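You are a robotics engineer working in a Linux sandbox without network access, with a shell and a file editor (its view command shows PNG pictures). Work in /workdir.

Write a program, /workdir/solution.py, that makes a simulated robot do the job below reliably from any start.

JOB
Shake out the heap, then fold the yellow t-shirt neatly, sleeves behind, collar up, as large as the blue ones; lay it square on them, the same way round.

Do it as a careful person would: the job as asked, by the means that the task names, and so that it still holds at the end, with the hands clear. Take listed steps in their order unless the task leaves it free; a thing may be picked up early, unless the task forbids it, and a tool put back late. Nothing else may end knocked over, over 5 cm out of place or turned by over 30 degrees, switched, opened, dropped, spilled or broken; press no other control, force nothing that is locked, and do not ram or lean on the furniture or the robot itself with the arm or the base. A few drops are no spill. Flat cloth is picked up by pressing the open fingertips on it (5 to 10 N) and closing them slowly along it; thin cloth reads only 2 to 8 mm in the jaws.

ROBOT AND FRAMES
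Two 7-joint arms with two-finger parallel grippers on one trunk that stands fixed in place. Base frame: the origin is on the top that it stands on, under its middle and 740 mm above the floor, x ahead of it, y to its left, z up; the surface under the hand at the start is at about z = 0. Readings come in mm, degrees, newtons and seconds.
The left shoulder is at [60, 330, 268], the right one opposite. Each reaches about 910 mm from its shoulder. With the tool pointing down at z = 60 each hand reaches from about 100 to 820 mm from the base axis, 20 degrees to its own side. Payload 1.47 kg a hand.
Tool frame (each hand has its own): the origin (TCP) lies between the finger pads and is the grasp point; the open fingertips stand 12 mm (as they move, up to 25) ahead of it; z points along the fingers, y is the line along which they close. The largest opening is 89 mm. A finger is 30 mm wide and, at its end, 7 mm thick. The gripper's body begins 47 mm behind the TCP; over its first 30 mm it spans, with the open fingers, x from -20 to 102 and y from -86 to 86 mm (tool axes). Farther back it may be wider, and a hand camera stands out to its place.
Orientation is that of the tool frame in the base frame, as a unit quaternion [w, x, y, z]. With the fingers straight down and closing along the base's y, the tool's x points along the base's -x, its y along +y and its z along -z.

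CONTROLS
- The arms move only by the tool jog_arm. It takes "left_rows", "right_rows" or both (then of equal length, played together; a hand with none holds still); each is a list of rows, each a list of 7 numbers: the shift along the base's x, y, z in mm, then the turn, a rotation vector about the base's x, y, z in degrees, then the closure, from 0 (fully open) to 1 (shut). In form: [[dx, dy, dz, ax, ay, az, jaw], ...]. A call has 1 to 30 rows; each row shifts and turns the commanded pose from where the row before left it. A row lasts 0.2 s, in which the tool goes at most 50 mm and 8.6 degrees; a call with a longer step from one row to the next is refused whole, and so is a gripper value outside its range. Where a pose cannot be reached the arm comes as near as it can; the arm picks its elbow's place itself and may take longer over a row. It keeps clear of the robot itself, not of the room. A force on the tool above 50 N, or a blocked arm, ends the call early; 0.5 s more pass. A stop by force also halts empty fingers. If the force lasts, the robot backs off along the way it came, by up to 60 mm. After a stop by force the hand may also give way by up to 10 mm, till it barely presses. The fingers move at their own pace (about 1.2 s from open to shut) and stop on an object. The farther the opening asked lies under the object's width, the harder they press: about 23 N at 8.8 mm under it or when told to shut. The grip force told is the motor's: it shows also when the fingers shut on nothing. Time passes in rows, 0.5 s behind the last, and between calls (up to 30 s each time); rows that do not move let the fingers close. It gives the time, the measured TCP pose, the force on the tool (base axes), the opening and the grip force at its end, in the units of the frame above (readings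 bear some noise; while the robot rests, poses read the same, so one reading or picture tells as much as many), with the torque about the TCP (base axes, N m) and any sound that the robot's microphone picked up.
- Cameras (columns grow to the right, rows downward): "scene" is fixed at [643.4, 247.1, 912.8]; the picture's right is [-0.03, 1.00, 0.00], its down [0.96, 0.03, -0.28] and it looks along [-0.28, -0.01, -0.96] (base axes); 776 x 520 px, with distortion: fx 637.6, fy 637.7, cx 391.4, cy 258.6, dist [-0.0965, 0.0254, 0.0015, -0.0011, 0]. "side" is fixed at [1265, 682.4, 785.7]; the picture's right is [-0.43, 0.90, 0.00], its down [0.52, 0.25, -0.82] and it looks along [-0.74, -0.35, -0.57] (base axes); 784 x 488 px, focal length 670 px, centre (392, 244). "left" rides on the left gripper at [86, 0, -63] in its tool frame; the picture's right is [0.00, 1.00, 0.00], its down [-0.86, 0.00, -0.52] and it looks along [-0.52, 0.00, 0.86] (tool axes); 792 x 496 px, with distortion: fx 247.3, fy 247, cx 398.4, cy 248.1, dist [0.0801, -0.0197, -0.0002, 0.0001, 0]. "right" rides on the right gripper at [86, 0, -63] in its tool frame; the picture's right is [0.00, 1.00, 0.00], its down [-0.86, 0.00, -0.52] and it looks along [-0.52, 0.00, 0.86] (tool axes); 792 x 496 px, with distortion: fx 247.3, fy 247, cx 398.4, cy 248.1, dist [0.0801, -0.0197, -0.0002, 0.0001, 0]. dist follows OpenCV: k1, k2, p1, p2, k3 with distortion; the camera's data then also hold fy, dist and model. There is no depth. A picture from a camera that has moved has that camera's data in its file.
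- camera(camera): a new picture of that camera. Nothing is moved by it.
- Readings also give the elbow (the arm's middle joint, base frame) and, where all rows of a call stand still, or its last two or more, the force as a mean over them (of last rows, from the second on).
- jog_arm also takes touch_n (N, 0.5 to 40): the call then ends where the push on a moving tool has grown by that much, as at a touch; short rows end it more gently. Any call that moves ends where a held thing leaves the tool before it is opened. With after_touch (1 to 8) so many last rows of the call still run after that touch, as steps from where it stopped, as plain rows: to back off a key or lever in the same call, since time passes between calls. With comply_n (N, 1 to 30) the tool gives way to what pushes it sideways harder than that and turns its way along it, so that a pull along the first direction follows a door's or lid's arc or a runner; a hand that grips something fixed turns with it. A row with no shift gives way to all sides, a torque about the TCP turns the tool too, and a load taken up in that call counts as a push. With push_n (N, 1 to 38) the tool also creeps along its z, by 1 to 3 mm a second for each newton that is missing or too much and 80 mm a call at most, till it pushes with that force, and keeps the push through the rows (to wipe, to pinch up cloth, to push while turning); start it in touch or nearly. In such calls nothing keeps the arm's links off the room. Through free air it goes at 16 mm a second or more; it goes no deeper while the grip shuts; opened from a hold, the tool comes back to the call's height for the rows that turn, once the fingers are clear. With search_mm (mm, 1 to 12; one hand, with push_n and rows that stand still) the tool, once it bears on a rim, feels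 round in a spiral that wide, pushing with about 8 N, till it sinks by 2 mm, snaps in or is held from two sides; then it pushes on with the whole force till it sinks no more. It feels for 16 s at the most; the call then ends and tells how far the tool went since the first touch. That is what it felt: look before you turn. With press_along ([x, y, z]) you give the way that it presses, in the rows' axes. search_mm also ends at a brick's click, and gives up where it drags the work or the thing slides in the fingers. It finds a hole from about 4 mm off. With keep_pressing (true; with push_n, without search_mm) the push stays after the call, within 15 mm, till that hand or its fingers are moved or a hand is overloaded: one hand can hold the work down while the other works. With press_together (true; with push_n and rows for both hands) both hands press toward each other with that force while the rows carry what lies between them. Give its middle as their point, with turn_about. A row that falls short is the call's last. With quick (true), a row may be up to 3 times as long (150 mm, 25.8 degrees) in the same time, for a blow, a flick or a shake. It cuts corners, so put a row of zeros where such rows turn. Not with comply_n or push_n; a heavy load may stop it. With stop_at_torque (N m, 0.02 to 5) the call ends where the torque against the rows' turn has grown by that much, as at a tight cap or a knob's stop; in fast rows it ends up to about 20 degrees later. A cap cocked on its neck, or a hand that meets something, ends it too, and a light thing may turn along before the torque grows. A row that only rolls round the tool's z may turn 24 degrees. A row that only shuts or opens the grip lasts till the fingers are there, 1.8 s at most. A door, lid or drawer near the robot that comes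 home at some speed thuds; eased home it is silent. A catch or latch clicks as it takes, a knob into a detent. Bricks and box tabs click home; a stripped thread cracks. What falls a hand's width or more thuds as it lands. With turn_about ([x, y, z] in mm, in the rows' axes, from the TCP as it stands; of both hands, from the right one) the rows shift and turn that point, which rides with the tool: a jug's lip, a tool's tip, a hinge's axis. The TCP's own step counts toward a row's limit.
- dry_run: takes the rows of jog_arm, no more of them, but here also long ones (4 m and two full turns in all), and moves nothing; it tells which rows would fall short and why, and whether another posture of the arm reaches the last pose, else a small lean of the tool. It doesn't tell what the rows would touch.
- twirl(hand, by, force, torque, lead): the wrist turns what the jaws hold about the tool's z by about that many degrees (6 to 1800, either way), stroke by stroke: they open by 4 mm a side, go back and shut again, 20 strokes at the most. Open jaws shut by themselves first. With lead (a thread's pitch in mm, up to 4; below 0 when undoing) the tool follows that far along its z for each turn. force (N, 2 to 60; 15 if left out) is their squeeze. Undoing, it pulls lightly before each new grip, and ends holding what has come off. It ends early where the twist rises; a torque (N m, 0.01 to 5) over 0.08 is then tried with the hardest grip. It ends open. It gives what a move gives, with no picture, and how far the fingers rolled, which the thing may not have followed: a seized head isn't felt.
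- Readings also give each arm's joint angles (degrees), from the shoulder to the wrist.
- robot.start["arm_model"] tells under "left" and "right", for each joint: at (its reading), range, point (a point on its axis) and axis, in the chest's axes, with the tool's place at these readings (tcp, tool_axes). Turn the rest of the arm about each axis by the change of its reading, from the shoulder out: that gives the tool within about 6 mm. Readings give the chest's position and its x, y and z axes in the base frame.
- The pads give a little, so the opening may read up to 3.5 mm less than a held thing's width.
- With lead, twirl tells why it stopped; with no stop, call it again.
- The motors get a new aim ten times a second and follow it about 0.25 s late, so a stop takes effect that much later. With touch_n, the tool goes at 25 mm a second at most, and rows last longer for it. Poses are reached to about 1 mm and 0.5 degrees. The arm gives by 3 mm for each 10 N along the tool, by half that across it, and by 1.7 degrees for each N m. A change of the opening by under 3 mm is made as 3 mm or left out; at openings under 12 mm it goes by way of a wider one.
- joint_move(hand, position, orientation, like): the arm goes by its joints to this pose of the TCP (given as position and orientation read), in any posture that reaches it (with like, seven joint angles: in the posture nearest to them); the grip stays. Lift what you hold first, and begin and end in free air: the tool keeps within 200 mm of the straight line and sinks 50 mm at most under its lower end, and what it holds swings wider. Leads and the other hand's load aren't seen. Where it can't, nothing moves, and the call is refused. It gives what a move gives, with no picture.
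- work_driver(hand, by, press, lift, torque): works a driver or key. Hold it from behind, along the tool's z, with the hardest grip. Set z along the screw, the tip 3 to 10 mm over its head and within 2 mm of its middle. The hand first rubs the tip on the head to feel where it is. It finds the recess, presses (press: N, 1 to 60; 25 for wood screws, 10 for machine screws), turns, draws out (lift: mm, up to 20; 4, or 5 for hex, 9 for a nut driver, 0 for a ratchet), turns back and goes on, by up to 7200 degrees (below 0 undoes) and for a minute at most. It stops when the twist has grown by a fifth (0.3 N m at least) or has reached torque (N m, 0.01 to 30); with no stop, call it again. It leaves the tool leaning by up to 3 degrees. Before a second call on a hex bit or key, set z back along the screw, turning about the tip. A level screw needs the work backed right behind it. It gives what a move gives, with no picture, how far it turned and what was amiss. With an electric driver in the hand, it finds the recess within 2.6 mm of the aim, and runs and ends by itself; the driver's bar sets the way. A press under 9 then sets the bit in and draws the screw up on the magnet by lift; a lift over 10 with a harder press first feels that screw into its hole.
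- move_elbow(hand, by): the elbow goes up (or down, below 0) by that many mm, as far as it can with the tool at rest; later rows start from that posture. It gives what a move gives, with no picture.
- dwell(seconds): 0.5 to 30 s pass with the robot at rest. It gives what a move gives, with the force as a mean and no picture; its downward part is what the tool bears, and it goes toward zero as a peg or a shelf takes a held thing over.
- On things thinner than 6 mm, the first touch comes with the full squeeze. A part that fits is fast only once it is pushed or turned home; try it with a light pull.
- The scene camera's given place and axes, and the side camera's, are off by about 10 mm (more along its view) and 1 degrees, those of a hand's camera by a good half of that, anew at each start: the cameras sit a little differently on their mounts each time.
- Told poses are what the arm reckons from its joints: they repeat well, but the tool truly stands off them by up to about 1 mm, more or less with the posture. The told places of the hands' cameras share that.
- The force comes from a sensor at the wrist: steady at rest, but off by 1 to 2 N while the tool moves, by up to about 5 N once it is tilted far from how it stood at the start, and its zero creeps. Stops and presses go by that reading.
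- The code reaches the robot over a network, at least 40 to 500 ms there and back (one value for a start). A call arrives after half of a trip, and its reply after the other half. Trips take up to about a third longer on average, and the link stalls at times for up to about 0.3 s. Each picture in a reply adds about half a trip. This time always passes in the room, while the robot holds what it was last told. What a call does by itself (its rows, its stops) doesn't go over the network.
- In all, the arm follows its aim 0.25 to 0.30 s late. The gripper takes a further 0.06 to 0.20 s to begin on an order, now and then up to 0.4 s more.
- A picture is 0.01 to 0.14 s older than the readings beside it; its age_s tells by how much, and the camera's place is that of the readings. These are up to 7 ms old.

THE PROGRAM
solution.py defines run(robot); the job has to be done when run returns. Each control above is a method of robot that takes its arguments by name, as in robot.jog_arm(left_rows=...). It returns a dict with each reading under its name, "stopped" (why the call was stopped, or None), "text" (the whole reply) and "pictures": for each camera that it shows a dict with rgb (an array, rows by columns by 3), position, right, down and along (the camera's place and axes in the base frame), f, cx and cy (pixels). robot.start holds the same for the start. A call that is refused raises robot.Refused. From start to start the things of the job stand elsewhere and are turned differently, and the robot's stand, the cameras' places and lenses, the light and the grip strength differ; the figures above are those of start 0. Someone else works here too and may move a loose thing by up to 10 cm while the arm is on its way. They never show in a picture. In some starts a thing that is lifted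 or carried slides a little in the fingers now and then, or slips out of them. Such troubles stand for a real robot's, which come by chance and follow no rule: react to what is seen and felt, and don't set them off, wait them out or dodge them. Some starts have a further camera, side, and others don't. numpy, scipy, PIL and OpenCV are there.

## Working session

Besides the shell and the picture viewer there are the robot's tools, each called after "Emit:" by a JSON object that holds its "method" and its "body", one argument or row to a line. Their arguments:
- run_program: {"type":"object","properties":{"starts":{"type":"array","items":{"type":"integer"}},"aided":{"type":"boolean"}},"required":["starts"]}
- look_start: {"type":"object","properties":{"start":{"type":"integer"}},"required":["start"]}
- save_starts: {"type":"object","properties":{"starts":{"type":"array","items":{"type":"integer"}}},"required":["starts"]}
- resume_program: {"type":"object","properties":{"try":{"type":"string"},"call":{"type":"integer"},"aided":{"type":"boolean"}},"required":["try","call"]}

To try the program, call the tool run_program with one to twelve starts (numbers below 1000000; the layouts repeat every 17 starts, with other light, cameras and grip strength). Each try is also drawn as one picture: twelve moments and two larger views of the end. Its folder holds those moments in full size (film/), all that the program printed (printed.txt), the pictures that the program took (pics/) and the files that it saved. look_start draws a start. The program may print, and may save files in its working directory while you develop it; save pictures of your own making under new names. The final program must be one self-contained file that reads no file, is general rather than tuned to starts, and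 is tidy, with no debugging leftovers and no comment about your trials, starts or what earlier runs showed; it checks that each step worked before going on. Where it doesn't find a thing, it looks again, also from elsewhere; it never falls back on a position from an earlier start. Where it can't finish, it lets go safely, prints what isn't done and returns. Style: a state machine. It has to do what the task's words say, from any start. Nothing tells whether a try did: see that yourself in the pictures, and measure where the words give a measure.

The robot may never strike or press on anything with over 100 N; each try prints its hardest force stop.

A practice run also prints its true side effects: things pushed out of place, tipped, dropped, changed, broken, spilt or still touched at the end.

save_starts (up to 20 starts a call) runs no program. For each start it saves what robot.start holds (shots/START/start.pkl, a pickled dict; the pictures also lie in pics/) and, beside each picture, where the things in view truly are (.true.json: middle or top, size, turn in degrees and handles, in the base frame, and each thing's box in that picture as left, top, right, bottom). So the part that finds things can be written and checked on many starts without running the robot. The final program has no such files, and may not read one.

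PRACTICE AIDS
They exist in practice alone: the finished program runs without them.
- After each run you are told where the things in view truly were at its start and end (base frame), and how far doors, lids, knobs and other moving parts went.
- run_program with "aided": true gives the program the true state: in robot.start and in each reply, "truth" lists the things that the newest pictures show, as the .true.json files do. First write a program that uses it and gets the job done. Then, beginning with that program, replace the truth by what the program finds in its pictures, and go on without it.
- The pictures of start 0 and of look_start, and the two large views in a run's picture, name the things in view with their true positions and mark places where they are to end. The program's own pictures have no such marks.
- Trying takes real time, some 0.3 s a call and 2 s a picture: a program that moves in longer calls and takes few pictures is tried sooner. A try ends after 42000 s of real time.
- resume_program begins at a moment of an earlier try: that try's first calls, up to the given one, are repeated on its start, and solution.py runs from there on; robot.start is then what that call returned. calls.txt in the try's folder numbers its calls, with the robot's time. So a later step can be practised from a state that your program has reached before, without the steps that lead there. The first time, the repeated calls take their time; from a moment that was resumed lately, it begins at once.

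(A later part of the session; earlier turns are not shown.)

```bash
cd /workdir; grep -a STRETCH runs/034_*/printed.txt | sed 's/runs.034_start//; s/.printed.txt: *STRETCH span//; s/ [0-9]*s$//' | tr '\n' ' '; echo; grep -a -B8 -A10 "^REFUSED" runs/034_start1000/printed.txt | cut -c1-170 | head -50; grep -a -B12 -A8 "arm was blocked" runs/034_start1005/printed.txt | cut -c1-260 | head -40
```

```text
1000 406 1000 402 1000 318 1002 423 1002 318 1002 319 1002 320 1002 316 1002 318 1002 314 1002 310 1002 313 1003 319 1003 264 1003 330 1004 399 1004 227 1004 335 1004 356 1004 306 1004 353 1004 413 1004 387 1004 368 1005 477 1005 303 1005 294 1005 451 
25 jog_arm 20  | think 0.1 real 253/1080 t 85.7(+4.6)  l[601, -134, 35] w7.5 f3 r[361, -360, 232] w88.8 f0
26 jog_arm 6  | think 0.0 real 56/1136 t 88.3(+2.6)  l[624, -141, 139] w88.8 f0 r[361, -360, 232] w88.8 f0
seeing how the yellow shirt lies
27 joint_move left  | think 0.4 real 5/1142 t 90.3(+2.0)  l[424, -46, 495] w88.8 f1 r[361, -360, 232] w88.8 f0 dq 5
28 joint_move right  | think 0.0 real 8/1150 t 94.0(+3.7)  l[424, -46, 495] w88.8 f1 r[316, -255, 281] w88.8 f1 dq 1
29 camera left  | think 0.0 real 2/1152 t 94.0(+0.0) 
30 camera right  | think 0.0 real 2/1154 t 94.0(+0.0) 
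31 camera scene  | think 0.0 real 2/1156 t 94.0(+0.0) 
REFUSED joint_move it found no way there; nothing moved
32 joint_move right  | think 0.0 real 3/1161 t 96.7(+2.7)  l[424, -46, 495] w88.8 f0 r[217, -335, 161] w88.8 f1 dq 1
REFUSED joint_move it found no way there; nothing moved
33 joint_move right  | think 0.0 real 2/1164 t 97.9(+1.2)  l[424, -46, 495] w88.8 f0 r[156, -381, 132] w88.8 f1 dq 6
REFUSED joint_move it found no way there; nothing moved
REFUSED joint_move it found no way there; nothing moved
34 jog_arm 2  | think 0.0 real 2/1166 t 98.8(+0.9)  l[424, -46, 495] w88.8 f1 r[153, -384, 132] w88.8 f1
REFUSED joint_move it found no way there; nothing moved
35 jog_arm 4  | think 0.0 real 2/1169 t 99.7(+0.9)  l[424, -46, 495] w88.8 f1 r[153, -385, 132] w88.8 f1
  TROUBLE Trouble('the right hand did not get where it was sent')
seeing how the yellow shirt lies
36 joint_move left  | think 0.7 real 5/1174 t 101.9(+2.2)  l[524, -69, 267] w88.8 f1 r[153, -384, 132] w88.8 f1 dq 1
37 joint_move right  | think 0.0 real 4/1178 t 103.6(+1.7)  l[524, -69, 267] w88.8 f0 r[424, -440, 234] w88.8 f1 dq 0
38 joint_move right  | think 0.0 real 5/1184 t 105.8(+2.2)  l[524, -69, 267] w88.8 f1 r[406, -232, 212] w88.8 f1 dq 1
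39 camera left  | think 0.0 real 2/1186 t 105.8(+0.0) 
40 camera right  | think 0.0 real 2/1188 t 105.8(+0.0) 
41 camera scene  | think 0.0 real 2/1189 t 105.8(+0.0) 
42 joint_move left  | think 1.0 real 7/1197 t 109.2(+3.4)  l[473, -142, 243] w88.8 f1 r[406, -231, 212] w88.8 f1 dq 2
folding the shirt in half
  TAKE 10 keys strain 0.6 cost 20 l[172, -229, 14]>[537, 39, 31] lean 30 r[257, -357, 14]>[630, -69, 29] lean 29
178 joint_move left  | think 2.5 real 11/4841 t 402.3(+5.5)  l[174, -212, 140] w88.8 f1 r[327, -230, 377] w88.8 f0 dq 1
179 joint_move right  | think 0.0 real 4/4844 t 404.0(+1.7)  l[175, -211, 140] w88.8 f1 r[268, -367, 140] w88.8 f1 dq 2
  DRY every row is in reach
180 camera left  | think 0.0 real 1/4846 t 404.0(+0.0) 
  AIM left [-3. -3.] 0s
181 camera right  | think 0.3 real 2/4849 t 404.0(+0.0) 
  AIM right [-4.5 -3. ] 0s
182 jog_arm 6  | think 0.3 real 17/4866 t 406.9(+2.9)  l[168, -220, 37] w38.3 f1 r[265, -364, 37] w38.1 f0
183 jog_arm 4 push | think 0.0 real 42/4908 t 408.8(+1.9)  l[182, -221, 32] w3.5 f3 r[268, -350, 34] w3.5 f1
  PINCH l w3.5 z10 r w3.5 z12 0s
184 jog_arm 21  | think 0.0 real 57/4965 t 411.3(+2.5) stopped in row 8 (left hand): the arm was blocked (forearm on something outside); the commanded pose is now the measured one l[279, -130, 103] w3.5 f1 r[378, -279, 103] w3.5 f0
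185 jog_arm 5  | think 0.0 real 40/5005 t 413.1(+1.8) stopped in row 3 (left hand): the arm was blocked (forearm on something outside); the commanded pose is now the measured one l[272, -138, 106] w3.5 f1 r[381, -276, 103] w3.5 f0
  TROUBLE Trouble('the move was stopped: stopped in row 3 (left hand): the arm was blocked (forearm on something outside); the commanded pose is now the measured one')
186 jog_arm 3  | think 0.0 real 39/5044 t 415.1(+2.0)  l[272, -137, 108] w39.7 f1 r[381, -276, 105] w39.7 f0
  ROOM_FOR ['left'] [0, 0, 33] of [0, 0, 33] 0s
  ROOM_FOR ['right'] [0, 0, 42] of [0, 0, 42] 0s
187 jog_arm 4  | think 0.0 real 8/5051 t 416.5(+1.4)  l[272, -137, 144] w88.8 f1 r[382, -276, 150] w87.2 f0
checking the folded sides
188 joint_move left  | think 0.3 real 7/5059 t 419.5(+3.0)  l[430, -60, 299] w88.8 f1 r[382, -276, 150] w88.8 f0 dq 2
189 joint_move left  | think 0.0 real 5/5063 t 421.2(+1.7)  l[341, 81, 313] w88.8 f1 r[382, -276, 150] w88.8 f0 dq 0
190 joint_move right  | think 0.0 real 4/5067 t 423.1(+1.9)  l[341, 81, 313] w88.8 f1 r[415, -63, 217] w88.8 f0 dq 2
```

```bash
cd /workdir; export OPENBLAS_NUM_THREADS=1; sed -n 1,94p src/b_arm.py; cat dev/spots.py | head -30; grep -a "^room" runs/034_*/printed.txt
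```

```text
# ---------------------------------------------------------------- the arms and the room

# Spheres round the right arm standing upright: link, place from the shoulder, radius. The left is its mirror image.
LINK_SPHERES = np.array([
    (0, 0, 0, -225, 54), (0, 0, 0, -150, 46), (0, 0, 0, -70, 46), (0, 0, 15, 0, 50),
    (1, 0, 75, 0, 52), (1, 0, 80, 65, 50), (1, 0, 65, 135, 52), (1, 0, 0, 155, 48),
    (2, 10, 0, 225, 48), (2, 52, 15, 293, 48), (2, 52, -30, 293, 48),
    (3, 52, -80, 293, 48), (3, 15, -80, 345, 48), (3, -25, -60, 390, 48), (3, -25, 0, 400, 47),
    (4, -25, 0, 470, 44), (4, -25, -50, 555, 40), (4, -25, -55, 635, 42),
    (5, -25, 0, 635, 45), (5, -101, 0, 625, 48), (5, -101, 0, 700, 46)], float)
# A hand's place is that of its shut fingertips, this far ahead of the TCP.
TIP = 25.0
# Spheres round the gripper and its camera, in tool axes from the fingertips.
TOOL_SPHERES = np.array([(0, 0, -155, 52), (0, 0, -110, 48), (0, 52, -73, 30), (0, -52, -73, 30),
                         (86, 0, -88, 24), (-45, 0, -115, 25), (0, 0, -35, 22)], float)
RADII = np.r_[LINK_SPHERES[:, 4], TOOL_SPHERES[:, 3]]
SHOULDER, WRIST, GRIPPER = 8, 17, len(LINK_SPHERES)   # where these parts end or begin among the spheres
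FLOOR_GRACE = np.r_[[999] * SHOULDER, [12] * (GRIPPER - SHOULDER), 12, 12, 32, 32, 12, 12, 999]
POLE = [((0, 0, 0), (0, 0, 60), 50), ((45, 0, 100), (-100, 0, 100), 32),
        ((-5, 0, 120), (-160, 0, 780), 24), ((-110, -25, 825), (-110, 25, 825), 75)]
STRAIGHT_ELBOW = 29.0
ROOMY = 40.0        # a gap that leaves room to spare
NARROWEST = 225.0   # what two hands carry is at least so wide
OWN_MARGIN = 12.0   # the controller keeps a hand farther from its own column than it must
TUCKED = np.array([0, -42, 0, 156, 0, 66, 0])     # joint angles with the arm drawn in
TABLE_LENGTH, TABLE_DEPTH = 1446.0, 816.0
SHELF_DEPTH, SHELF_HEIGHT, SHELF_MARGIN, WALL_MARGIN = 300.0, 678.0, 30.0, 20.0


class Arm:
    """Kinematics of one arm, for many postures at once (radians)."""

    def __init__(self, model, chest, mirrored):
        self.at = np.radians(model["at"])
        self.limits = np.radians(model["range"])
        self.limits[3, 0] = np.radians(STRAIGHT_ELBOW)
        self.points = np.array(model["point"]) + chest
        self.axes = unit(model["axis"])
        self.base = at_height(self.points[0], 0)
        self.tool = Rotation.from_matrix(np.array(model["tool_axes"]).T).as_matrix()
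        self.tip = np.array(model["tcp"]) + chest + TIP * self.tool[:, 2]
        self.cross = np.array([np.cross(np.eye(3), a) for a in self.axes])
        self.cross2 = self.cross @ self.cross
        turns, shifts = self.chain(np.zeros((1, 7)))
        link = LINK_SPHERES[:, 0].astype(int)
        upright = self.points[0] + LINK_SPHERES[:, 1:4] * [1, -1 if mirrored else 1, 1]
        self.link = np.r_[link, np.full(len(TOOL_SPHERES), 6)]
        self.centres = np.r_[np.einsum("sab,sa->sb", turns[0, link], upright - shifts[0, link]),
                             self.tip + TOOL_SPHERES[:, :3] @ self.tool.T]

    def chain(self, q):
        d = (q - self.at)[..., None, None]
        turns = np.eye(3) + np.sin(d) * self.cross + (1 - np.cos(d)) * self.cross2
        shifts = self.points[..., None] - turns @ self.points[..., None]
        for j in range(1, 7):
            shifts[:, j] = shifts[:, j - 1] + turns[:, j - 1] @ shifts[:, j]
            turns[:, j] = turns[:, j - 1] @ turns[:, j]
        return turns, shifts[..., 0]

    def pose(self, q):
        turns, shifts = self.chain(q)
        return turns[:, 6] @ self.tip + shifts[:, 6], turns[:, 6] @ self.tool

    def spheres(self, q):
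        turns, shifts = self.chain(q)
        return np.einsum("nsab,sb->nsa", turns[:, self.link], self.centres) + shifts[:, self.link]

    def plainness(self, q):
        """Above 0 where a joint move can be trusted to end in the posture: the wrist is well ahead of the first axis."""
        wrist = self.spheres(q)[:, WRIST + 1] - self.base
        return np.minimum(200 * (q[:, 1] + 1), (wrist * heading(np.degrees(q[:, 0] * self.axes[0, 2]))).sum(1) - 110)

    def plain(self, q):
        return self.plainness(q) > 0

    def confine(self, room):
        """An arm that stands too near a wall to turn past it keeps to the side that it is on."""
        q = np.tile(np.radians(TUCKED), (70, 1))
        q[:, 0] = np.linspace(*self.limits[0], len(q))
        gaps = (room.from_walls(self.spheres(q)) - RADII).min(1)
        if gaps.min() < -50:
            self.limits[0, int(q[gaps.argmin(), 0] > self.at[0])] = q[gaps.argmin(), 0]

    def follow(self, q, position, frame, steps):
        """Go toward tool poses with the least joint motion, as the arm's controller does. Also gives the miss."""
        for _ in range(steps):
            turns, shifts = self.chain(q)
            tip = turns[:, 6] @ self.tip + shifts[:, 6]
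            axes = (turns @ self.axes[..., None])[..., 0]
            levers = tip[:, None] - (turns @ self.points[..., None])[..., 0] - shifts
            jacobian = np.concatenate([np.cross(axes, levers), 200 * axes], 2)
            m = frame @ np.swapaxes(turns[:, 6] @ self.tool, 1, 2)
import sys; sys.path.insert(0,'/workdir/dev')
from lib import *
from mock0 import Kin
PILES={2:(-211,99,50),3:(-262,231,44),4:(-268,172,38),5:(-237,176,20),6:(-201,173,65),7:(-189,150,49),9:(-164,121,61),10:(-172,147,35),12:(-227,122,50),13:(-271,166,27),16:(-295,261,60),15:(-213,-390,130),14:(496,-321,210)}
SIZE=np.array([215.,244.])
def true_pile(i):
    k=Kin(i); b=[t for t in k.truth if 'blue' in t['name']]
    if b and i%17 not in(15,): return Box(b[0]['centre'],b[0]['yaw']+90,SIZE,41.)
    x,y,a=PILES[i%17]; return Box([x,y,0],a,SIZE,41.)
def handler(i):
    k=Kin(i); k.room.pile=true_pile(i); return Handler(Body(k),k.room)
def canvas(h):
    room=h.room; im=np.full((440,440,3),255,'u1'); px=lambda p:np.stack([220-p[...,1]/4.6,240-p[...,0]/4.6],-1).astype('i4')
    c=np.array([(room.end-a)*room.axes[0]+(room.wall-b)*room.axes[1] for a,b in((0,0),(1430,0),(1430,810),(0,810))]); cv2.fillPoly(im,[px(c)],(190,215,225)); cv2.line(im,px(c[0]),px(c[1]),(0,0,0),3)
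    for p in h.planner.posts: cv2.circle(im,px(p),int(p[2]/4.6),(60,60,60),-1)
    cv2.fillPoly(im,[px(room.pile.corners())],(200,140,60)); cv2.circle(im,px(room.pile.at([0,100])),4,(90,40,0),-1); return im,px
def describe(c,full=True):
    if not c: return print('  no course')
    print('  COURSE strain %.1f cost %.1f'%(c.strain,c.cost),len(c.stages),'stages')
    for k in range(c.count*full):
        print('    ',k,*['%s %s yaw %4.0f lean %2.0f to %4.0f |'%(h[0],p.round(),bearing(f[:,0]),np.degrees(np.arccos(-f[2,2])),bearing(f[:,2])) for h,(p,f) in c.poses(k).items()])
def sheet(ims,cols=3):
    while len(ims)%cols: ims.append(ims[0]*0)
    cv2.imwrite('/tmp/m.jpg',np.vstack([np.hstack(ims[i:i+cols]) for i in range(0,len(ims),cols)]))
runs/034_start1000/printed.txt:room 136.0 309 438
runs/034_start1001/printed.txt:room 44.0 423 456
runs/034_start1002/printed.txt:room -42.0 549 528
runs/034_start1003/printed.txt:room 44.0 1041 444
runs/034_start1004/printed.txt:room 46.0 1023 420
runs/034_start1005/printed.txt:room -44.0 621 528
```

```bash
cd /workdir; export OPENBLAS_NUM_THREADS=1; cat > /tmp/a1.py <<'EOF'
import sys; sys.path.insert(0,'/workdir/dev')
from lib import *
run=sys.argv[1]; s=pickle.load(open(f'/workdir/runs/{run}/start.pkl','rb')); arms=arms_of(s); R=list(recs(f'/workdir/runs/{run}/log.pkl'))
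room=Room(*eval(sys.argv[2]))
for n in eval(sys.argv[3]):
    name,k,r=R[n-1]
    if 'left_position' not in r: continue
    for h in HANDS:
        q=np.radians(r[h+'_joint angles']); c=arms[h].spheres(q[None])[0]; g=room.gaps(c); i=4+g[4:].argmin()
        print(n,h,r[h+'_joint angles'],'elbow',r[h+'_elbow'],'min gap %.0f sphere %d'%(g[i],i),c[i], 'uvz',c[i]@room.axes.T-[room.end,room.wall,0])
EOF
python /tmp/a1.py 034_start1005 "(-45,618,542)" "[179,182,183,184,185,186]"; python - <<'EOF'
import sys; sys.path.insert(0,'/workdir/dev')
from lib import *
print(sorted(glob.glob('/workdir/runs/034_start1005/film/*')))
EOF
```

```text
179 left [65.5, 11.0, 14.6, 128.2, 107.8, 11.7, 36.9] elbow [92.2, 227.9, 546.1] min gap 55 sphere 10 [121.3 234.2 544.6] uvz [-697.8 -290.6  544.6]
179 right [13.4, -13.7, -34.2, 146.1, 4.8, 81.3, -5.4] elbow [40.1, -365.1, 562.9] min gap 129 sphere 25 [ 369.3 -401.6  141. ] uvz [ -72.9 -564.8  141. ]
182 left [76.7, 28.5, 11.9, 124.2, 70.1, -8.1, 100.3] elbow [92.0, 148.0, 501.0] min gap 37 sphere 25 [ 170.5 -113.5   48.8] uvz [-417.2 -501.7   48.8]
182 right [16.6, -2.1, -29.9, 155.7, 3.2, 55.8, -6.2] elbow [100.9, -345.0, 562.8] min gap 38 sphere 25 [ 369.  -385.6   50.1] uvz [ -84.5 -553.8   50.1]
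183 left [71.6, 30.1, 15.6, 123.1, 69.8, -9.0, 97.7] elbow [107.0, 144.8, 496.1] min gap 31 sphere 25 [ 184.7 -114.7   43.3] uvz [-406.3 -492.5   43.3]
183 right [18.0, -1.4, -28.3, 156.0, 5.4, 54.6, -5.3] elbow [105.0, -341.8, 562.0] min gap 35 sphere 25 [ 371.8 -370.4   46.5] uvz [ -93.2 -541.    46.5]
184 left [-15.1, 49.9, 79.3, 148.4, 30.0, -26.5, 89.2] elbow [296.0, 339.9, 448.9] min gap -27 sphere 11 [341.3 367.6 389.3] uvz [-636.6  -40.7  389.3]
184 right [20.8, 0.8, -23.2, 138.5, 20.0, 65.0, 21.9] elbow [116.1, -331.1, 559.9] min gap 105 sphere 25 [ 461.4 -343.1  116.8] uvz [ -49.2 -458.3  116.8]
185 left [-12.6, 50.1, 79.5, 148.1, 31.3, -29.1, 90.9] elbow [297.1, 330.1, 448.1] min gap -20 sphere 11 [343.1 355.1 388.4] uvz [-626.5  -48.3  388.4]
185 right [20.8, 1.1, -23.1, 138.2, 20.9, 64.8, 22.5] elbow [118.2, -330.0, 560.0] min gap 105 sphere 25 [ 463.3 -342.1  116.9] uvz [ -48.5 -456.3  116.9]
186 left [-12.9, 49.7, 79.9, 148.1, 31.5, -28.8, 91.0] elbow [294.9, 331.0, 450.0] min gap -19 sphere 11 [342.1 355.8 390.6] uvz [-627.7  -48.5  390.6]
186 right [20.8, 0.8, -23.1, 138.1, 20.7, 65.1, 22.7] elbow [117.1, -331.0, 559.9] min gap 107 sphere 25 [ 463.5 -342.   119.1] uvz [ -48.5 -456.1  119.1]
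['/workdir/runs/034_start1005/film/00_0s.png', '/workdir/runs/034_start1005/film/01_35s.png', '/workdir/runs/034_start1005/film/02_51s.png', '/workdir/runs/034_start1005/film/03_102s.png', '/workdir/runs/034_start1005/film/04_126s.png', '/workdir/runs/034_start1005/film/05_160s.png', '/workdir/runs/034_start1005/film/06_202s.png', '/workdir/runs/034_start1005/film/07_246s.png', '/workdir/runs/034_start1005/film/08_287s.png', '/workdir/runs/034_start1005/film/09_374s.png', '/workdir/runs/034_start1005/film/10_423s.png', '/workdir/runs/034_start1005/film/11_496s.png']
```

```bash
cd /workdir; export OPENBLAS_NUM_THREADS=1; cat > /tmp/a2.py <<'EOF'
import sys; sys.path.insert(0,'/workdir/dev')
from lib import *
def load(run):
    import os
    f=f'/workdir/runs/{run}/start.pkl'; s=pickle.load(open(f,'rb')) if os.path.exists(f) else start(int(run.split('start')[1]))
    return s,arms_of(s),list(recs(f'/workdir/runs/{run}/log.pkl'))
def replay(arm,q,rows,sub=2):
    q=q[None]; p,f=arm.pose(q); p=p-TIP*f[:,:,2]; out=[q[0]]
    for row in rows:
        for _ in range(sub):
            p=p+np.array(row[:3])/sub; f=spin(np.radians(row[3:6])/sub)@f; q,m=arm.follow(q,p+TIP*f[:,:,2],f,3)
        out.append(q[0])
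    return np.degrees(out)
if __name__=='__main__':
    s,arms,R=load('034_start1005')
    for n in (182,183,184):
        prev=[r for _,_,r in R[:n-1] if 'left_position' in r][-1]; name,k,r=R[n-1]
        Q=replay(arms['left'],np.radians(prev['left_joint angles']),k['left_rows']); print(n); print(Q[:14]); print('real',r['left_joint angles'])
    res=[]
    for run in sorted(glob.glob('/workdir/runs/03[124]_*')):
        run=run.split('/')[-1]; s,arms,R=load(run); prev=s
        for n,(name,k,r) in enumerate(R,1):
            if name=='jog_arm' and not r['stopped'] and 'push_n' not in k:
                for h in HANDS:
                    if h+'_rows' in k:
                        Q=replay(arms[h],np.radians(prev[h+'_joint angles']),k[h+'_rows'],1); a=arms[h].spheres(np.radians([Q[-1],r[h+'_joint angles']]))
                        res.append((norm(a[0]-a[1]).max(),np.abs(Q[:,5]).min(),Q[:,3].max(),np.abs(Q[:,2]).max(),run,n,h,len(Q)))
            if 'left_position' in r: prev=r
    pickle.dump(res,open('/tmp/res.pkl','wb'))
    a=np.array([r[:4] for r in res]); print(len(a))
    for lo,hi in((0,4),(4,8),(8,12),(12,16),(16,22),(22,30),(30,200)):
        m=(a[:,1]>=lo)&(a[:,1]<hi); print(lo,hi,m.sum(),np.percentile(a[m,0],[50,75,90,100]) if m.any() else '')
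    for r in sorted(res,reverse=True)[:14]: print(np.round(r[:4]),r[4:])
EOF
python /tmp/a2.py
```

```text
182
[[ 65.5  11.   14.6 128.2 107.8  11.7  36.9]
 [ 67.2  14.8  15.8 125.6 108.1   5.2  42.8]
 [ 67.8  18.9  18.1 123.3 104.1  -1.1  52.9]
 [ 67.2  22.2  21.1 125.3  81.7  -6.7  81.3]
 [ 88.6  23.6  -1.9 127.1  61.8  -1.7 111.4]
 [ 83.6  25.8   3.9 125.8  65.7  -4.2 106.5]
 [ 77.4  28.3  11.  124.4  69.   -7.3 101.6]]
real [76.7, 28.5, 11.9, 124.2, 70.1, -8.1, 100.3]
183
[[ 76.7  28.5  11.9 124.2  70.1  -8.1 100.3]
 [ 76.7  28.5  11.9 124.2  70.1  -8.1 100.3]
 [ 76.7  28.5  11.9 124.2  70.1  -8.1 100.3]
 [ 76.7  28.5  11.9 124.2  70.1  -8.1 100.3]
 [ 75.1  28.7  11.5 123.6  69.4  -6.9  99.3]]
real [71.6, 30.1, 15.6, 123.1, 69.8, -9.0, 97.7]
184
[[ 71.6  30.1  15.6 123.1  69.8  -9.   97.7]
 [ 38.8  35.5  47.6 128.4  59.9 -20.2  90.8]
 [ 22.7  39.5  59.5 134.4  46.9 -22.9  91.5]
 [ 10.2  43.5  66.9 138.7  37.4 -22.9  89.2]
 [ -0.9  45.   72.4 143.3  32.7 -23.9  88. ]
 [-11.5  46.7  77.1 147.2  28.3 -23.6  86.3]
 [-14.4  49.4  78.7 148.2  29.5 -26.4  89.2]
 [-16.9  52.   80.  149.1  30.8 -29.2  92.2]
 [-19.2  54.5  81.2 149.9  32.  -31.9  95.4]
 [-21.3  56.9  82.3 150.4  33.4 -34.5  98.6]
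 [-23.2  59.1  83.3 150.8  34.8 -37.  102. ]
 [-24.8  61.1  84.3 151.   36.4 -39.5 105.5]
 [-26.3  62.9  85.3 151.   38.1 -41.8 109. ]
 [-30.5  63.8  85.6 150.6  39.3 -41.6 110.6]]
real [-15.1, 49.9, 79.3, 148.4, 30.0, -26.5, 89.2]
1542
0 4 24 [ 6.4 12.4 23.6 62.2]
4 8 9 [ 10.5  15.1  96.  331.9]
8 12 10 [ 4.6 12.  16.1 28.1]
12 16 8 [ 2.7  4.6 12.2 23.8]
16 22 62 [ 3.6  6.6 14.4 40.4]
22 30 227 [ 2.5  4.   5.6 27.9]
30 200 1202 [ 2.5  3.6  5.7 95.5]
[332.   8. 149. 113.] ('032_start104', 74, 'left', 21)
[ 96.  93. 152.   7.] ('034_start1000', 35, 'right', 5)
[ 70.  76. 146.  85.] ('031_start111', 75, 'right', 23)
[ 62.   3. 144.  72.] ('031_start110', 26, 'left', 31)
[ 58.  79. 149.  62.] ('032_start118', 264, 'left', 22)
[ 58.  56. 161.  86.] ('034_start1002', 68, 'right', 25)
[ 56.  36. 152.  75.] ('031_start116', 93, 'right', 25)
[56. 45. 56. 25.] ('031_start110', 48, 'left', 10)
[ 50. 117. 140.  80.] ('031_start116', 92, 'left', 31)
[ 48.  38. 153.  85.] ('032_start112', 151, 'left', 8)
[ 46. 103. 138.  78.] ('032_start114', 93, 'right', 19)
[ 45.  93. 152.   6.] ('034_start1000', 34, 'right', 3)
[ 44.  47. 120.  13.] ('031_start113', 151, 'left', 2)
[ 42.  95. 118.  77.] ('032_start104', 115, 'right', 20)
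```

```bash
cd /workdir; export OPENBLAS_NUM_THREADS=1; ls runs/034_start1002/film; python dev/sheet.py 4 440 'runs/034_start1002/c0[3-7].jpg' 'runs/034_start1002/c1[056].jpg'; cp /tmp/m.jpg /tmp/m1.jpg; grep -a -A22 "SEE 8 " runs/034_start1002/printed.txt | cut -c1-190
```

```text
00_0s.png
01_56s.png
02_118s.png
03_186s.png
04_305s.png
05_431s.png
06_534s.png
07_666s.png
08_756s.png
09_871s.png
10_953s.png
11_1029s.png
  SEE 8 area 157680 open 1 flat 0 face 1 [0.9 0.1 1.2 0.3 1.3] ([256, 157], 277)  clock 5664
shaking the shirt out
  HOLD HH sure 1.00  spot [255, 168] 276 side -1 keep -1 lift 1 strain 2.8 cost 9 l[413, 159, 3]>[416, 149, 9] lean 6 r[109, 123, 4]>[102, 116, 12] lean 7 4s
184 joint_move left  | think 4.8 real 18/5757 t 555.0(+9.5)  l[415, 158, 134] w88.8 f0 r[294, -398, 198] w88.8 f0 dq 0
185 joint_move right  | think 0.0 real 11/5768 t 559.1(+4.1)  l[415, 157, 134] w88.8 f0 r[171, 6, 151] w88.8 f0 dq 3
186 joint_move right  | think 0.0 real 6/5774 t 561.5(+2.4)  l[415, 157, 134] w88.8 f0 r[107, 126, 133] w88.8 f1 dq 2
  DRY every row is in reach
187 camera left  | think 0.0 real 3/5779 t 561.5(+0.0) 
  AIM left [-9.  0.] 0s
188 camera right  | think 0.3 real 5/5784 t 561.5(+0.0) 
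  AIM right [-3.   1.5] 0s
189 jog_arm 4  | think 0.3 real 13/5797 t 566.3(+4.8)  l[405, 162, 30] w36.0 f0 r[106, 128, 30] w36.0 f0
190 jog_arm 4 push | think 0.0 real 47/5845 t 568.8(+2.5)  l[401, 147, 27] w3.6 f6 r[117, 120, 28] w3.6 f5
  PINCH l w3.6 z3 r w3.6 z3 0s
191 jog_arm 3  | think 0.0 real 48/5893 t 571.3(+2.5)  l[410, 91, 148] w3.6 f0 r[142, 62, 147] w3.6 f0
192 jog_arm 9  | think 0.1 real 64/5956 t 574.4(+3.1)  l[449, -352, 479] w3.6 f0 r[177, -392, 486] w3.6 f1
193 jog_arm 4  | think 0.0 real 71/6028 t 576.8(+2.4) stopped in row 4 (left hand): the force on the tool changed by as much as was asked; the commanded pose now lies on the row's line, as f
  STRETCH span 318 1s
194 jog_arm 21  | think 0.6 real 194/6223 t 583.5(+6.7)  l[401, 147, 34] w3.3 f1 r[120, 121, 36] w3.6 f0
195 jog_arm 7  | think 0.0 real 54/6277 t 586.8(+3.3)  l[417, 165, 140] w88.8 f1 r[98, 138, 139] w88.5 f1
seeing how the yellow shirt lies
196 joint_move left  | think 0.5 real 10/6287 t 590.0(+3.2)  l[288, 155, 257] w88.5 f0 r[99, 139, 139] w88.5 f1 dq 0
197 joint_move left  | think 0.0 real 5/6291 t 591.9(+1.9)  l[270, 87, 354] w88.5 f0 r[99, 139, 139] w88.5 f0 dq 0
```

View /tmp/m1.jpg

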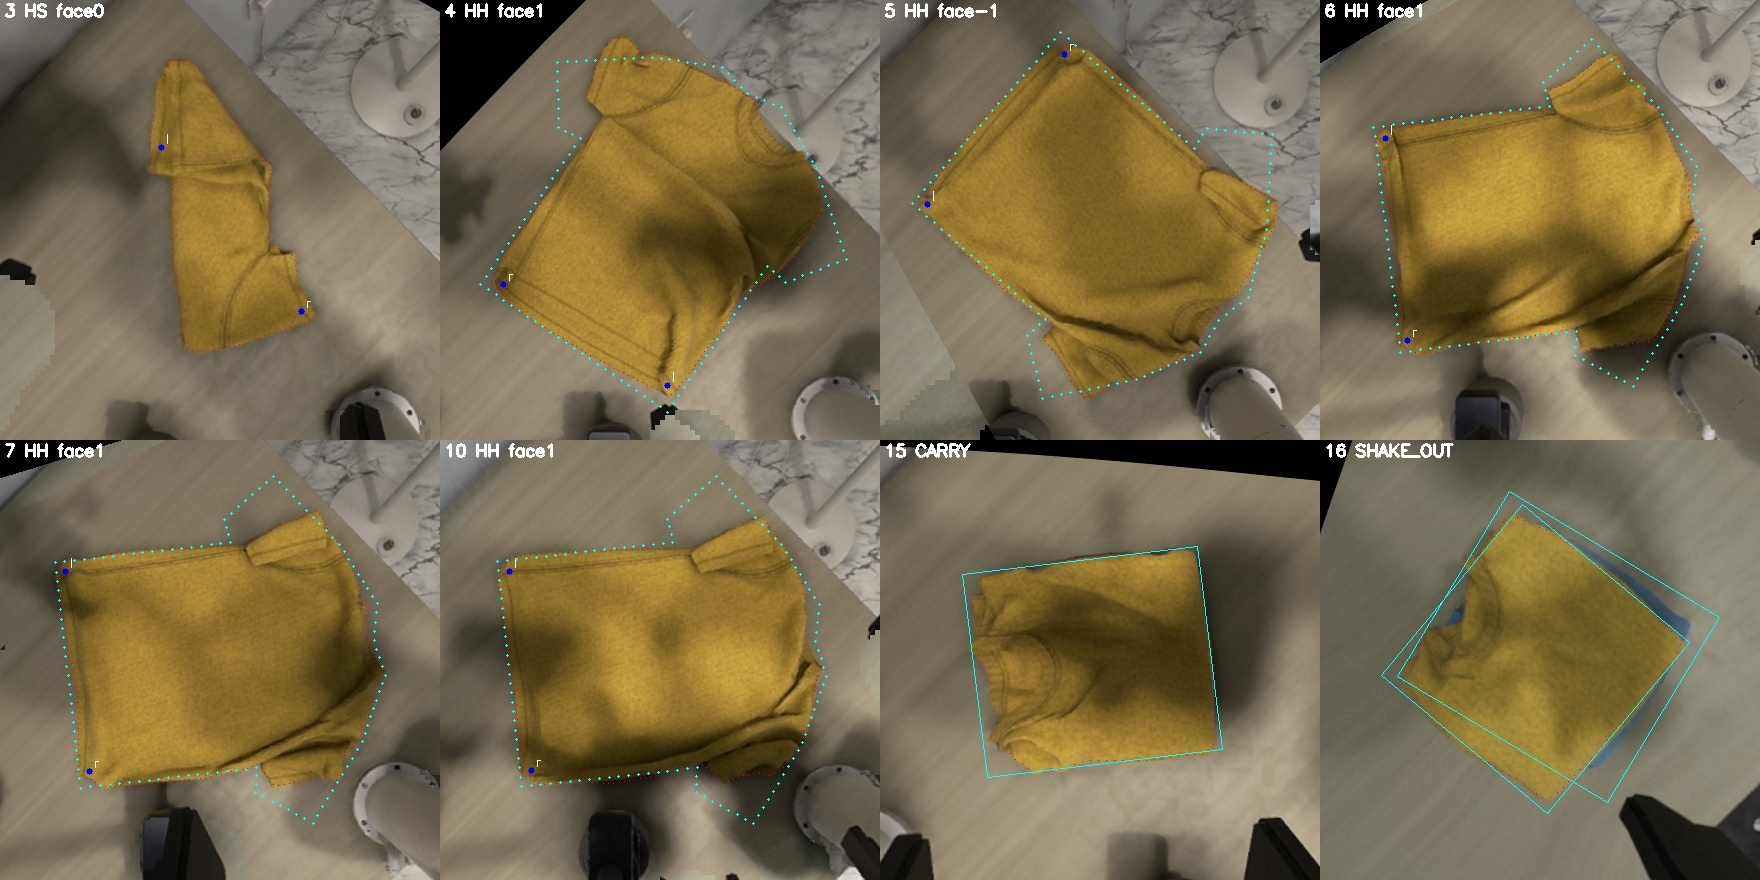

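View /workdir/runs/034_start1002/film.png

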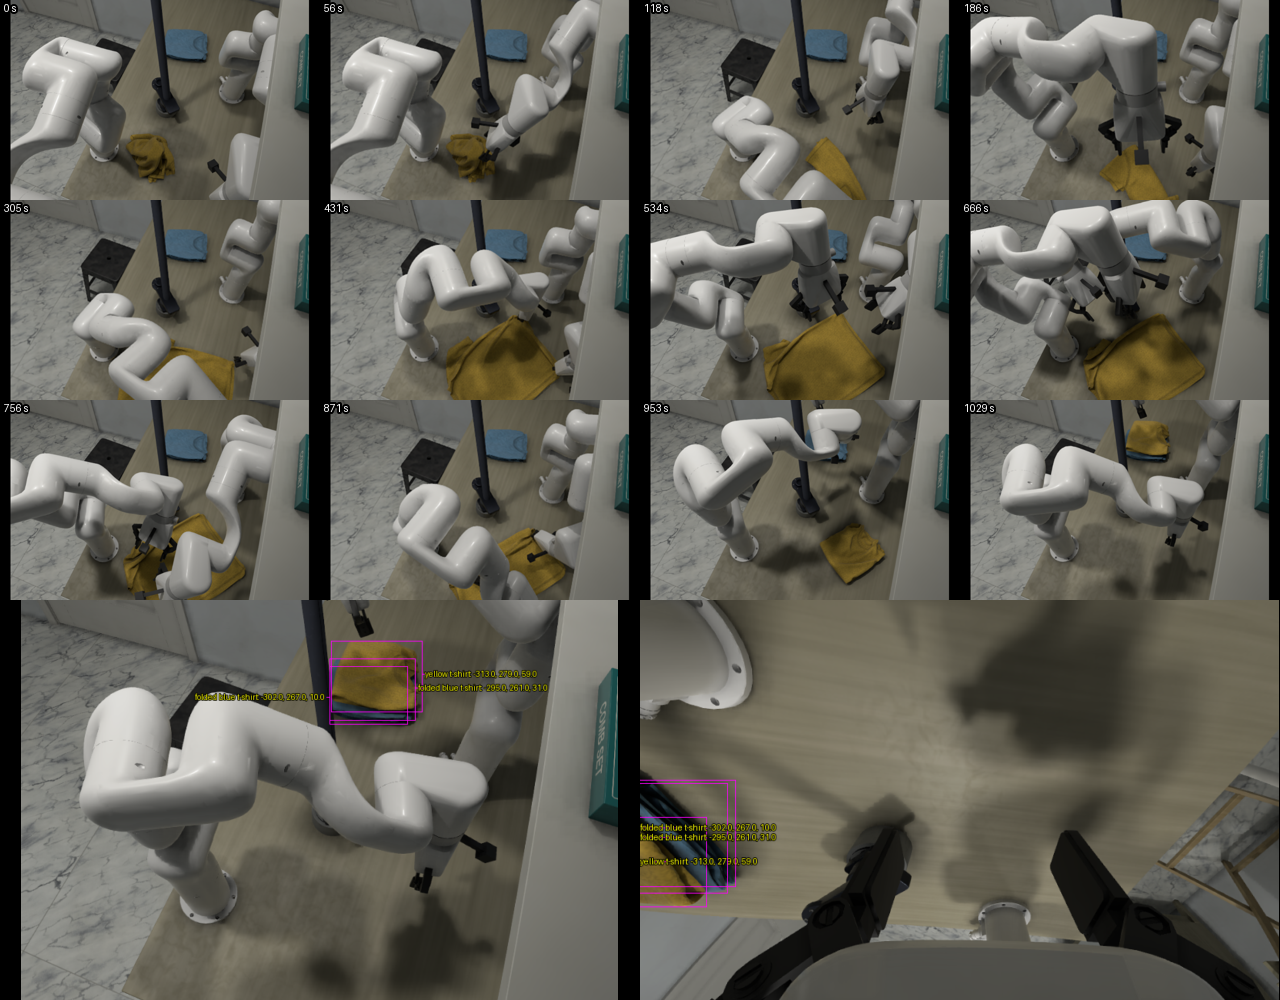

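```bash
cd /workdir; export OPENBLAS_NUM_THREADS=1; cat > /tmp/a3.py <<'EOF'
import sys; sys.path.insert(0,'/workdir/dev')
from lib import *
out=[]
for f in sorted(glob.glob('/workdir/runs/0[123]*_start*/printed.txt')):
    run=f.split('/')[-2]
    if int(run[:3]) not in (19,25,31,32,34): continue
    no=int(run.split('start')[1]); room=Room(*ROOMS[no%17]); L=open(f,errors='ignore').read().split('\n'); last=None; span=None; pile=None
    for l in L:
        m=re.match(r'  PILE \[\s*(\S+)\s+(\S+).*?\] (\S+)',l)
        if m: pile=Box([float(m[1]),float(m[2]),0],float(m[3]),np.array([215,244.]),41)
        m=re.match(r'  HOLD (\w+) sure (\S+) (straight)? ?spot \[(\S+), (\S+)\] (\d+) side (\S+).*lift (\S+)',l)
        if m: last=m; span=None
        if 'STRETCH' in l and 'span' in l: span=int(l.split()[2])
        if 'TROUBLE' in l: last=None
        m=re.match(r'  SEE (\d+) area (\d+) open (\d) flat (\d) face (\S+) (\[.*?\])',l)
        if m and last and last[1]=='HH' and float(last[2])>0.8:
            fr=Frame([int(last[4]),int(last[5]),0],int(last[6])); posts=fr.local(np.array([[60,330,0],[60,-330,0],[0,0,0.]]))
            near=[p for p in posts if 150<p[1]<700 and abs(p[0])<400]
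            e=lambda o,u: int(room.on_table(fr.at([(o,u),(-o,u)])).min())
            print(run[:3],no,'L%d'%(no%17),'#'+m[1],'spot',last[4],last[5],last[6],'lift',last[8],'span',span,'| posts',[(int(abs(p[0])),int(p[1])) for p in near],'edge',e(250,340),e(170,480),e(150,555),'pile',int(pile.outside(fr.at(pattern())).min()) if pile else '','| area',int(m[2])//1000,m[6].replace('  ',' '))
        if m: last=None
EOF
python /tmp/a3.py
```

```text
019 0 L0 #5 spot 274 418 348 lift 1 span 339 | posts [] edge 54 -19 -71 pile 24 | area 114 []
019 0 L0 #7 spot 274 418 348 lift 1 span 296 | posts [] edge 54 -19 -71 pile 24 | area 168 [0.6 0.7 0.5 0.4 0.1]
019 0 L0 #9 spot 274 418 336 lift 0.87 span 310 | posts [] edge 68 -33 -96 pile 1 | area 176 [ 0.6 0.6 0.5 0.4 -0.3]
019 2 L2 #5 spot 296 127 276 lift 1 span 320 | posts [(282, 429)] edge 76 18 -27 pile 185 | area 156 [1.1 0.3 1.5 0.2 0.8]
019 2 L2 #6 spot 596 -38 216 lift 1 span None | posts [(78, 605), (381, 459)] edge -24 76 96 pile 262 | area 160 [0.7 0.2 1.4 0.3 0.5]
019 3 L3 #9 spot 554 44 216 lift 1 span 322 | posts [(12, 619), (290, 474)] edge -35 65 97 pile 283 | area 173 [ 0.6 0.6 0.8 0. -0.2]
019 5 L5 #7 spot 548 43 216 lift 1 span 320 | posts [(14, 614), (287, 468)] edge -31 69 100 pile 214 | area 163 [0.6 0.8 0.9 0.5 0.4]
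019 8 L8 #8 spot 399 556 312 lift 1 span 314 | posts [] edge 111 -3 -77 pile 47 | area 172 [ 0.7 0.8 0.9 0.1 -0.1]
019 9 L9 #7 spot 607 -88 204 lift 1 span 322 | posts [(1, 598), (327, 518)] edge 115 130 68 pile 254 | area 159 [0.8 0.2 1.2 0.3 0.6]
025 34 L0 #8 spot 342 495 324 lift 1 span 290 | posts [] edge 107 -18 -89 pile 43 | area 176 [ 0.9 1.  0.8 0.1 -0.3]
025 35 L1 #4 spot 301 493 336 lift 1 span 322 | posts [] edge 102 0 -62 pile 53 | area 178 [ 0.8 0.7 0.6 0.2 -0.5]
025 36 L2 #6 spot 558 -11 216 lift 1 span 330 | posts [(34, 590), (336, 444)] edge 21 122 89 pile 212 | area 168 [0.7 0.8 0.9 0.1 0.1]
025 36 L2 #21 spot 558 -11 216 lift 1 span 319 | posts [(34, 590), (336, 444)] edge 21 122 89 pile 212 | area 168 [ 0.7 -0.  0.6 0.3 0.1]
025 38 L4 #7 spot 508 39 216 lift 1 span 319 | posts [(35, 579), (267, 433)] edge -6 94 88 pile 217 | area 165 [0.6 0.5 1. 0.2 0.2]
025 38 L4 #9 spot 252 165 276 lift 1 span None | posts [(242, 472)] edge 35 -22 -68 pile 191 | area 163 [0.4 0.4 1. 0.3 0.3]
025 38 L4 #10 spot 529 60 228 lift 1 span None | posts [(87, 603), (352, 398)] edge -80 -7 8 pile 280 | area 166 [0.4 0.6 1.5 0.1 0.2]
025 43 L9 #6 spot 608 -101 204 lift 1 span 294 | posts [(13, 593), (339, 514)] edge 105 122 59 pile 258 | area 166 [0.6 0.6 1. 0.4 0.2]
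025 43 L9 #7 spot 204 -40 324 lift 0.87 span 316 | posts [] edge 126 44 -26 pile 270 | area 164 [1. 0.2 1.1 0.1 0.3]
025 43 L9 #9 spot 608 -101 204 lift 1 span 320 | posts [(13, 593), (339, 514)] edge 105 122 59 pile 258 | area 173 [ 0.7 1.1 0.8 0.2 -0.2]
031 106 L4 #6 spot 405 144 240 lift 1 span 291 | posts [(61, 582), (278, 327)] edge 4 46 45 pile 213 | area 155 [0.8 0.5 1. 0.7 0.8]
031 106 L4 #8 spot 257 165 276 lift 1 span 292 | posts [(247, 471)] edge 32 -26 -71 pile 194 | area 168 [0.6 0.7 0.9 0.3 0.1]
031 109 L7 #5 spot 560 -6 216 lift 1 span 281 | posts [(31, 594), (334, 449)] edge 24 124 94 pile 230 | area 161 [1. 0.5 1. 0.5 0.4]
031 109 L7 #7 spot 560 -6 216 lift 0.87 span 300 | posts [(31, 594), (334, 449)] edge 24 124 94 pile 230 | area 162 [0.4 0.3 0.9 0.5 0.4]
031 109 L7 #9 spot 560 -6 216 lift 0.87 span 323 | posts [(31, 594), (334, 449)] edge 24 124 94 pile 230 | area 166 [0.7 0.4 1.1 0.1 0.2]
031 109 L7 #11 spot 560 -6 216 lift 0.87 span 325 | posts [(31, 594), (334, 449)] edge 24 124 94 pile 230 | area 162 [0.3 0.3 0.9 0.2 0.4]
031 111 L9 #6 spot 607 -103 204 lift 1 span 327 | posts [(15, 592), (340, 512)] edge 104 120 57 pile 261 | area 168 [0.6 0.6 1.1 0.3 0.1]
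031 113 L11 #6 spot 306 455 336 lift 1 span 285 | posts [] edge 72 -29 -92 pile 24 | area 158 [ 0.9 -0.2 0.4 0.6 0.7]
031 113 L11 #10 spot 306 455 336 lift 1 span 307 | posts [] edge 72 -29 -92 pile 24 | area 172 [ 0.6 0.6 0.2 0.2 -0.1]
031 116 L14 #10 spot 367 -469 48 lift 1 span None | posts [] edge 95 -40 -113 pile 26 | area 152 [1. 0.1 1. 0.6 1. ]
032 104 L2 #7 spot 197 12 324 lift 0.87 span 310 | posts [] edge 94 -13 -84 pile 262 | area 166 [0.6 0.4 1. 0.5 0.5]
032 104 L2 #9 spot 579 -27 216 lift 1 span None | posts [(59, 597), (362, 452)] edge -4 96 92 pile 240 | area 166 [0.7 0.3 0.8 0.6 0.5]
032 105 L3 #11 spot 254 165 276 lift 1 span 321 | posts [(244, 472)] edge 34 -23 -69 pile 204 | area 162 [1.2 0.2 1.2 0.2 0.9]
032 112 L10 #8 spot 599 -13 216 lift 1 span 323 | posts [(60, 622), (362, 476)] edge -8 92 116 pile 223 | area 176 [ 0.8 0.6 0.3 0.1 -0.4]
032 114 L12 #6 spot 251 167 276 lift 1 span 300 | posts [(241, 474)] edge 38 -20 -66 pile 145 | area 166 [0.4 0.6 1. 0.4 0.5]
032 128 L9 #5 spot 608 -101 204 lift 1 span None | posts [(13, 593), (339, 514)] edge 105 122 59 pile 261 | area 170 [0.6 0.6 1. 0.2 0.1]
034 1000 L14 #6 spot 406 -213 120 lift 1 span 318 | posts [(28, 643), (245, 387)] edge -89 -48 -49 pile 29 | area 160 [0.5 0.5 1.2 0.5 1.1]
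034 1002 L16 #5 spot 489 62 228 lift 1 span 318 | posts [(56, 578), (321, 373)] edge -50 22 38 pile 343 | area 159 [1. 0.1 1.3 0.5 1.2]
034 1002 L16 #6 spot 255 168 276 lift 1 span 319 | posts [(245, 474)] edge 35 -22 -68 pile 273 | area 157 [1. 0.2 1.1 0.3 1.3]
034 1002 L16 #7 spot 255 168 276 lift 1 span 320 | posts [(245, 474)] edge 35 -22 -68 pile 273 | area 156 [1. 0.1 1.1 0.4 1.4]
034 1002 L16 #8 spot 255 168 276 lift 1 span 316 | posts [(245, 474)] edge 35 -22 -68 pile 273 | area 157 [0.9 0.1 1.2 0.3 1.3]
034 1002 L16 #9 spot 255 168 276 lift 1 span 318 | posts [(245, 474)] edge 35 -22 -68 pile 273 | area 153 [1.1 0. 1.5 0.3 1.7]
034 1002 L16 #10 spot 255 168 276 lift 1 span 314 | posts [(245, 474)] edge 35 -22 -68 pile 273 | area 154 [1.2 0.1 1.3 0.3 1.6]
034 1002 L16 #11 spot 255 168 276 lift 1 span 310 | posts [(245, 474)] edge 35 -22 -68 pile 273 | area 155 [0.8 0. 1.3 0.3 1.5]
034 1002 L16 #12 spot 255 168 276 lift 1 span 313 | posts [(245, 474)] edge 35 -22 -68 pile 273 | area 156 [1. 0.2 1.1 0.4 1.4]
034 1003 L0 #7 spot 321 520 324 lift 1 span 330 | posts [] edge 124 14 -56 pile 41 | area 178 [ 0.8 0.8 0.6 0.2 -0.6]
034 1004 L1 #7 spot 296 496 336 lift 1 span 306 | posts [] edge 103 6 -56 pile 54 | area 175 [ 0.9 0.8 0.8 0.6 -0.3]
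034 1005 L2 #6 spot 278 139 276 lift 1 span 303 | posts [(265, 443)] edge 98 39 -6 pile 160 | area 171 [0.7 0.6 0.5 0.4 0. ]
034 1005 L2 #7 spot 575 -30 216 lift 1 span 294 | posts [(60, 592), (362, 447)] edge -3 97 87 pile 239 | area 174 [ 1.1 0.4 0.7 0.4 -0.3]
```

```bash
cd /workdir; export OPENBLAS_NUM_THREADS=1; cat /tmp/s9.py; python dev/z.py 2 800 034_start1004/pics/$(ls runs/034_start1004/pics | grep png | grep -v scene | awk -F_ '$1>250 && $1<275' | head -0)000_side.png >/dev/null; grep -a -n -B14 "not neat: creases" runs/034_start1004/printed.txt | cut -c1-200; ls runs/034_start1004/pics | grep png | tr '\n' ' ' | cut -c1500-2600
```

```text
import sys; sys.path.insert(0,'/workdir/dev')
from spots import *
import spots as S
ims=[]
for i in map(int,sys.argv[1:]):
    h=handler(i); t=time.time(); sp=Spots(h,Folder(h,SIZE),Carrier(h,SIZE)); room=h.room
    k=2.0; im=np.full((900,900,3),255,'u1'); c0=room.table.origin; px=lambda p:np.stack([450-(p[...,1]-c0[1])/k,450-(p[...,0]-c0[0])/k],-1).astype('i4')
    c=np.array([(room.end-a)*room.axes[0]+(room.wall-b)*room.axes[1] for a,b in((0,0),(1430,0),(1430,810),(0,810))]); cv2.fillPoly(im,[px(c)],(190,215,225)); cv2.line(im,px(c[0]),px(c[1]),(0,0,0),3)
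    for p in h.planner.posts: cv2.circle(im,px(p),int(p[2]/k),(60,60,60),-1)
    for hand,b in h.bases.items(): cv2.putText(im,hand[0],px(b),0,.8,(255,255,255),2); cv2.circle(im,px(b),int(780/k),(150,150,150),1)
    cv2.fillPoly(im,[px(room.pile.corners())],(200,140,60)); cv2.circle(im,px(room.pile.at([0,100])),6,(90,40,0),-1)
    cv2.polylines(im,[px(sp.home.at(pattern()))],True,(0,160,200),2)
    order=np.argsort(sp.folding); seen=[]
    for j in order[:4000]:
        f=sp.frames[j]
        if all(norm(f.origin-g.origin)+3*abs(wrap(f.angle-g.angle))>200 for g in seen) and len(seen)<7:
            seen.append(f); cv2.arrowedLine(im,px(f.origin),px(f.at((0,470))),(0,0,200),1,tipLength=.05); cv2.putText(im,'%.0f'%sp.folding[j],px(f.origin),0,.6,(0,0,200),2); print(i,f.origin[:2].round(),f.angle,sp.folding[j].round(1),sp.proven[j].round(1))
    print(i,'home',sp.home.origin.round(),sp.home.angle,'room',bearing(room.axes[0]).round(),room.end,room.wall,'%.0fs'%(time.time()-t)); ims.append(im)
cv2.imwrite('/tmp/m.jpg',np.hstack(ims))
356-  AIM right [-7.5  0. ] 0s
357-229 jog_arm 7  | think 0.3 real 16/5942 t 497.9(+3.3)  l[316, 601, 39] w55.7 f1 r[262, 426, 38] w55.7 f1
358-230 jog_arm 4 push | think 0.0 real 131/6074 t 501.1(+3.2)  l[330, 583, 33] w5.9 f9 r[284, 430, 30] w5.6 f6
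359-  PINCH l w5.9 z10 r w5.6 z6 0s
360-231 jog_arm 18  | think 0.0 real 177/6250 t 506.2(+5.1)  l[453, 95, 275] w4.8 f2 r[399, -62, 281] w5.3 f0
361-232 jog_arm 10  | think 0.0 real 106/6356 t 509.6(+3.4)  l[254, 153, 88] w4.8 f2 r[197, 6, 87] w5.3 f1
362-233 jog_arm 7  | think 0.0 real 37/6393 t 511.8(+2.2)  l[232, 193, 194] w88.8 f2 r[158, -11, 191] w88.8 f1
363-checking the folded shirt
364-234 joint_move left  | think 0.2 real 4/6397 t 513.7(+1.9)  l[340, 156, 214] w88.8 f1 r[158, -10, 191] w88.8 f0 dq 0
365-235 joint_move right  | think 0.0 real 4/6401 t 515.8(+2.1)  l[340, 156, 214] w88.8 f1 r[346, 12, 300] w88.8 f0 dq 8
366-236 camera right  | think 0.0 real 2/6403 t 515.8(+0.0) 
367-237 camera left  | think 0.0 real 2/6404 t 515.8(+0.0) 
368-238 camera scene  | think 0.0 real 2/6406 t 515.8(+0.0) 
369-  NECK top 109 contrast 0.074
370:  TROUBLE 'the folded shirt is not neat: creases'
_right.png 333_left.png 334_scene.png 336_right.png 337_left.png 338_scene.png 342_left.png 343_right.png 355_right.png 356_left.png 357_scene.png 359_right.png 360_left.png 361_scene.png 366_left.png 367_right.png 377_right.png 378_left.png 379_scene.png 384_right.png 385_left.png 386_scene.png 388_right.png 389_left.png 390_scene.png 
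```

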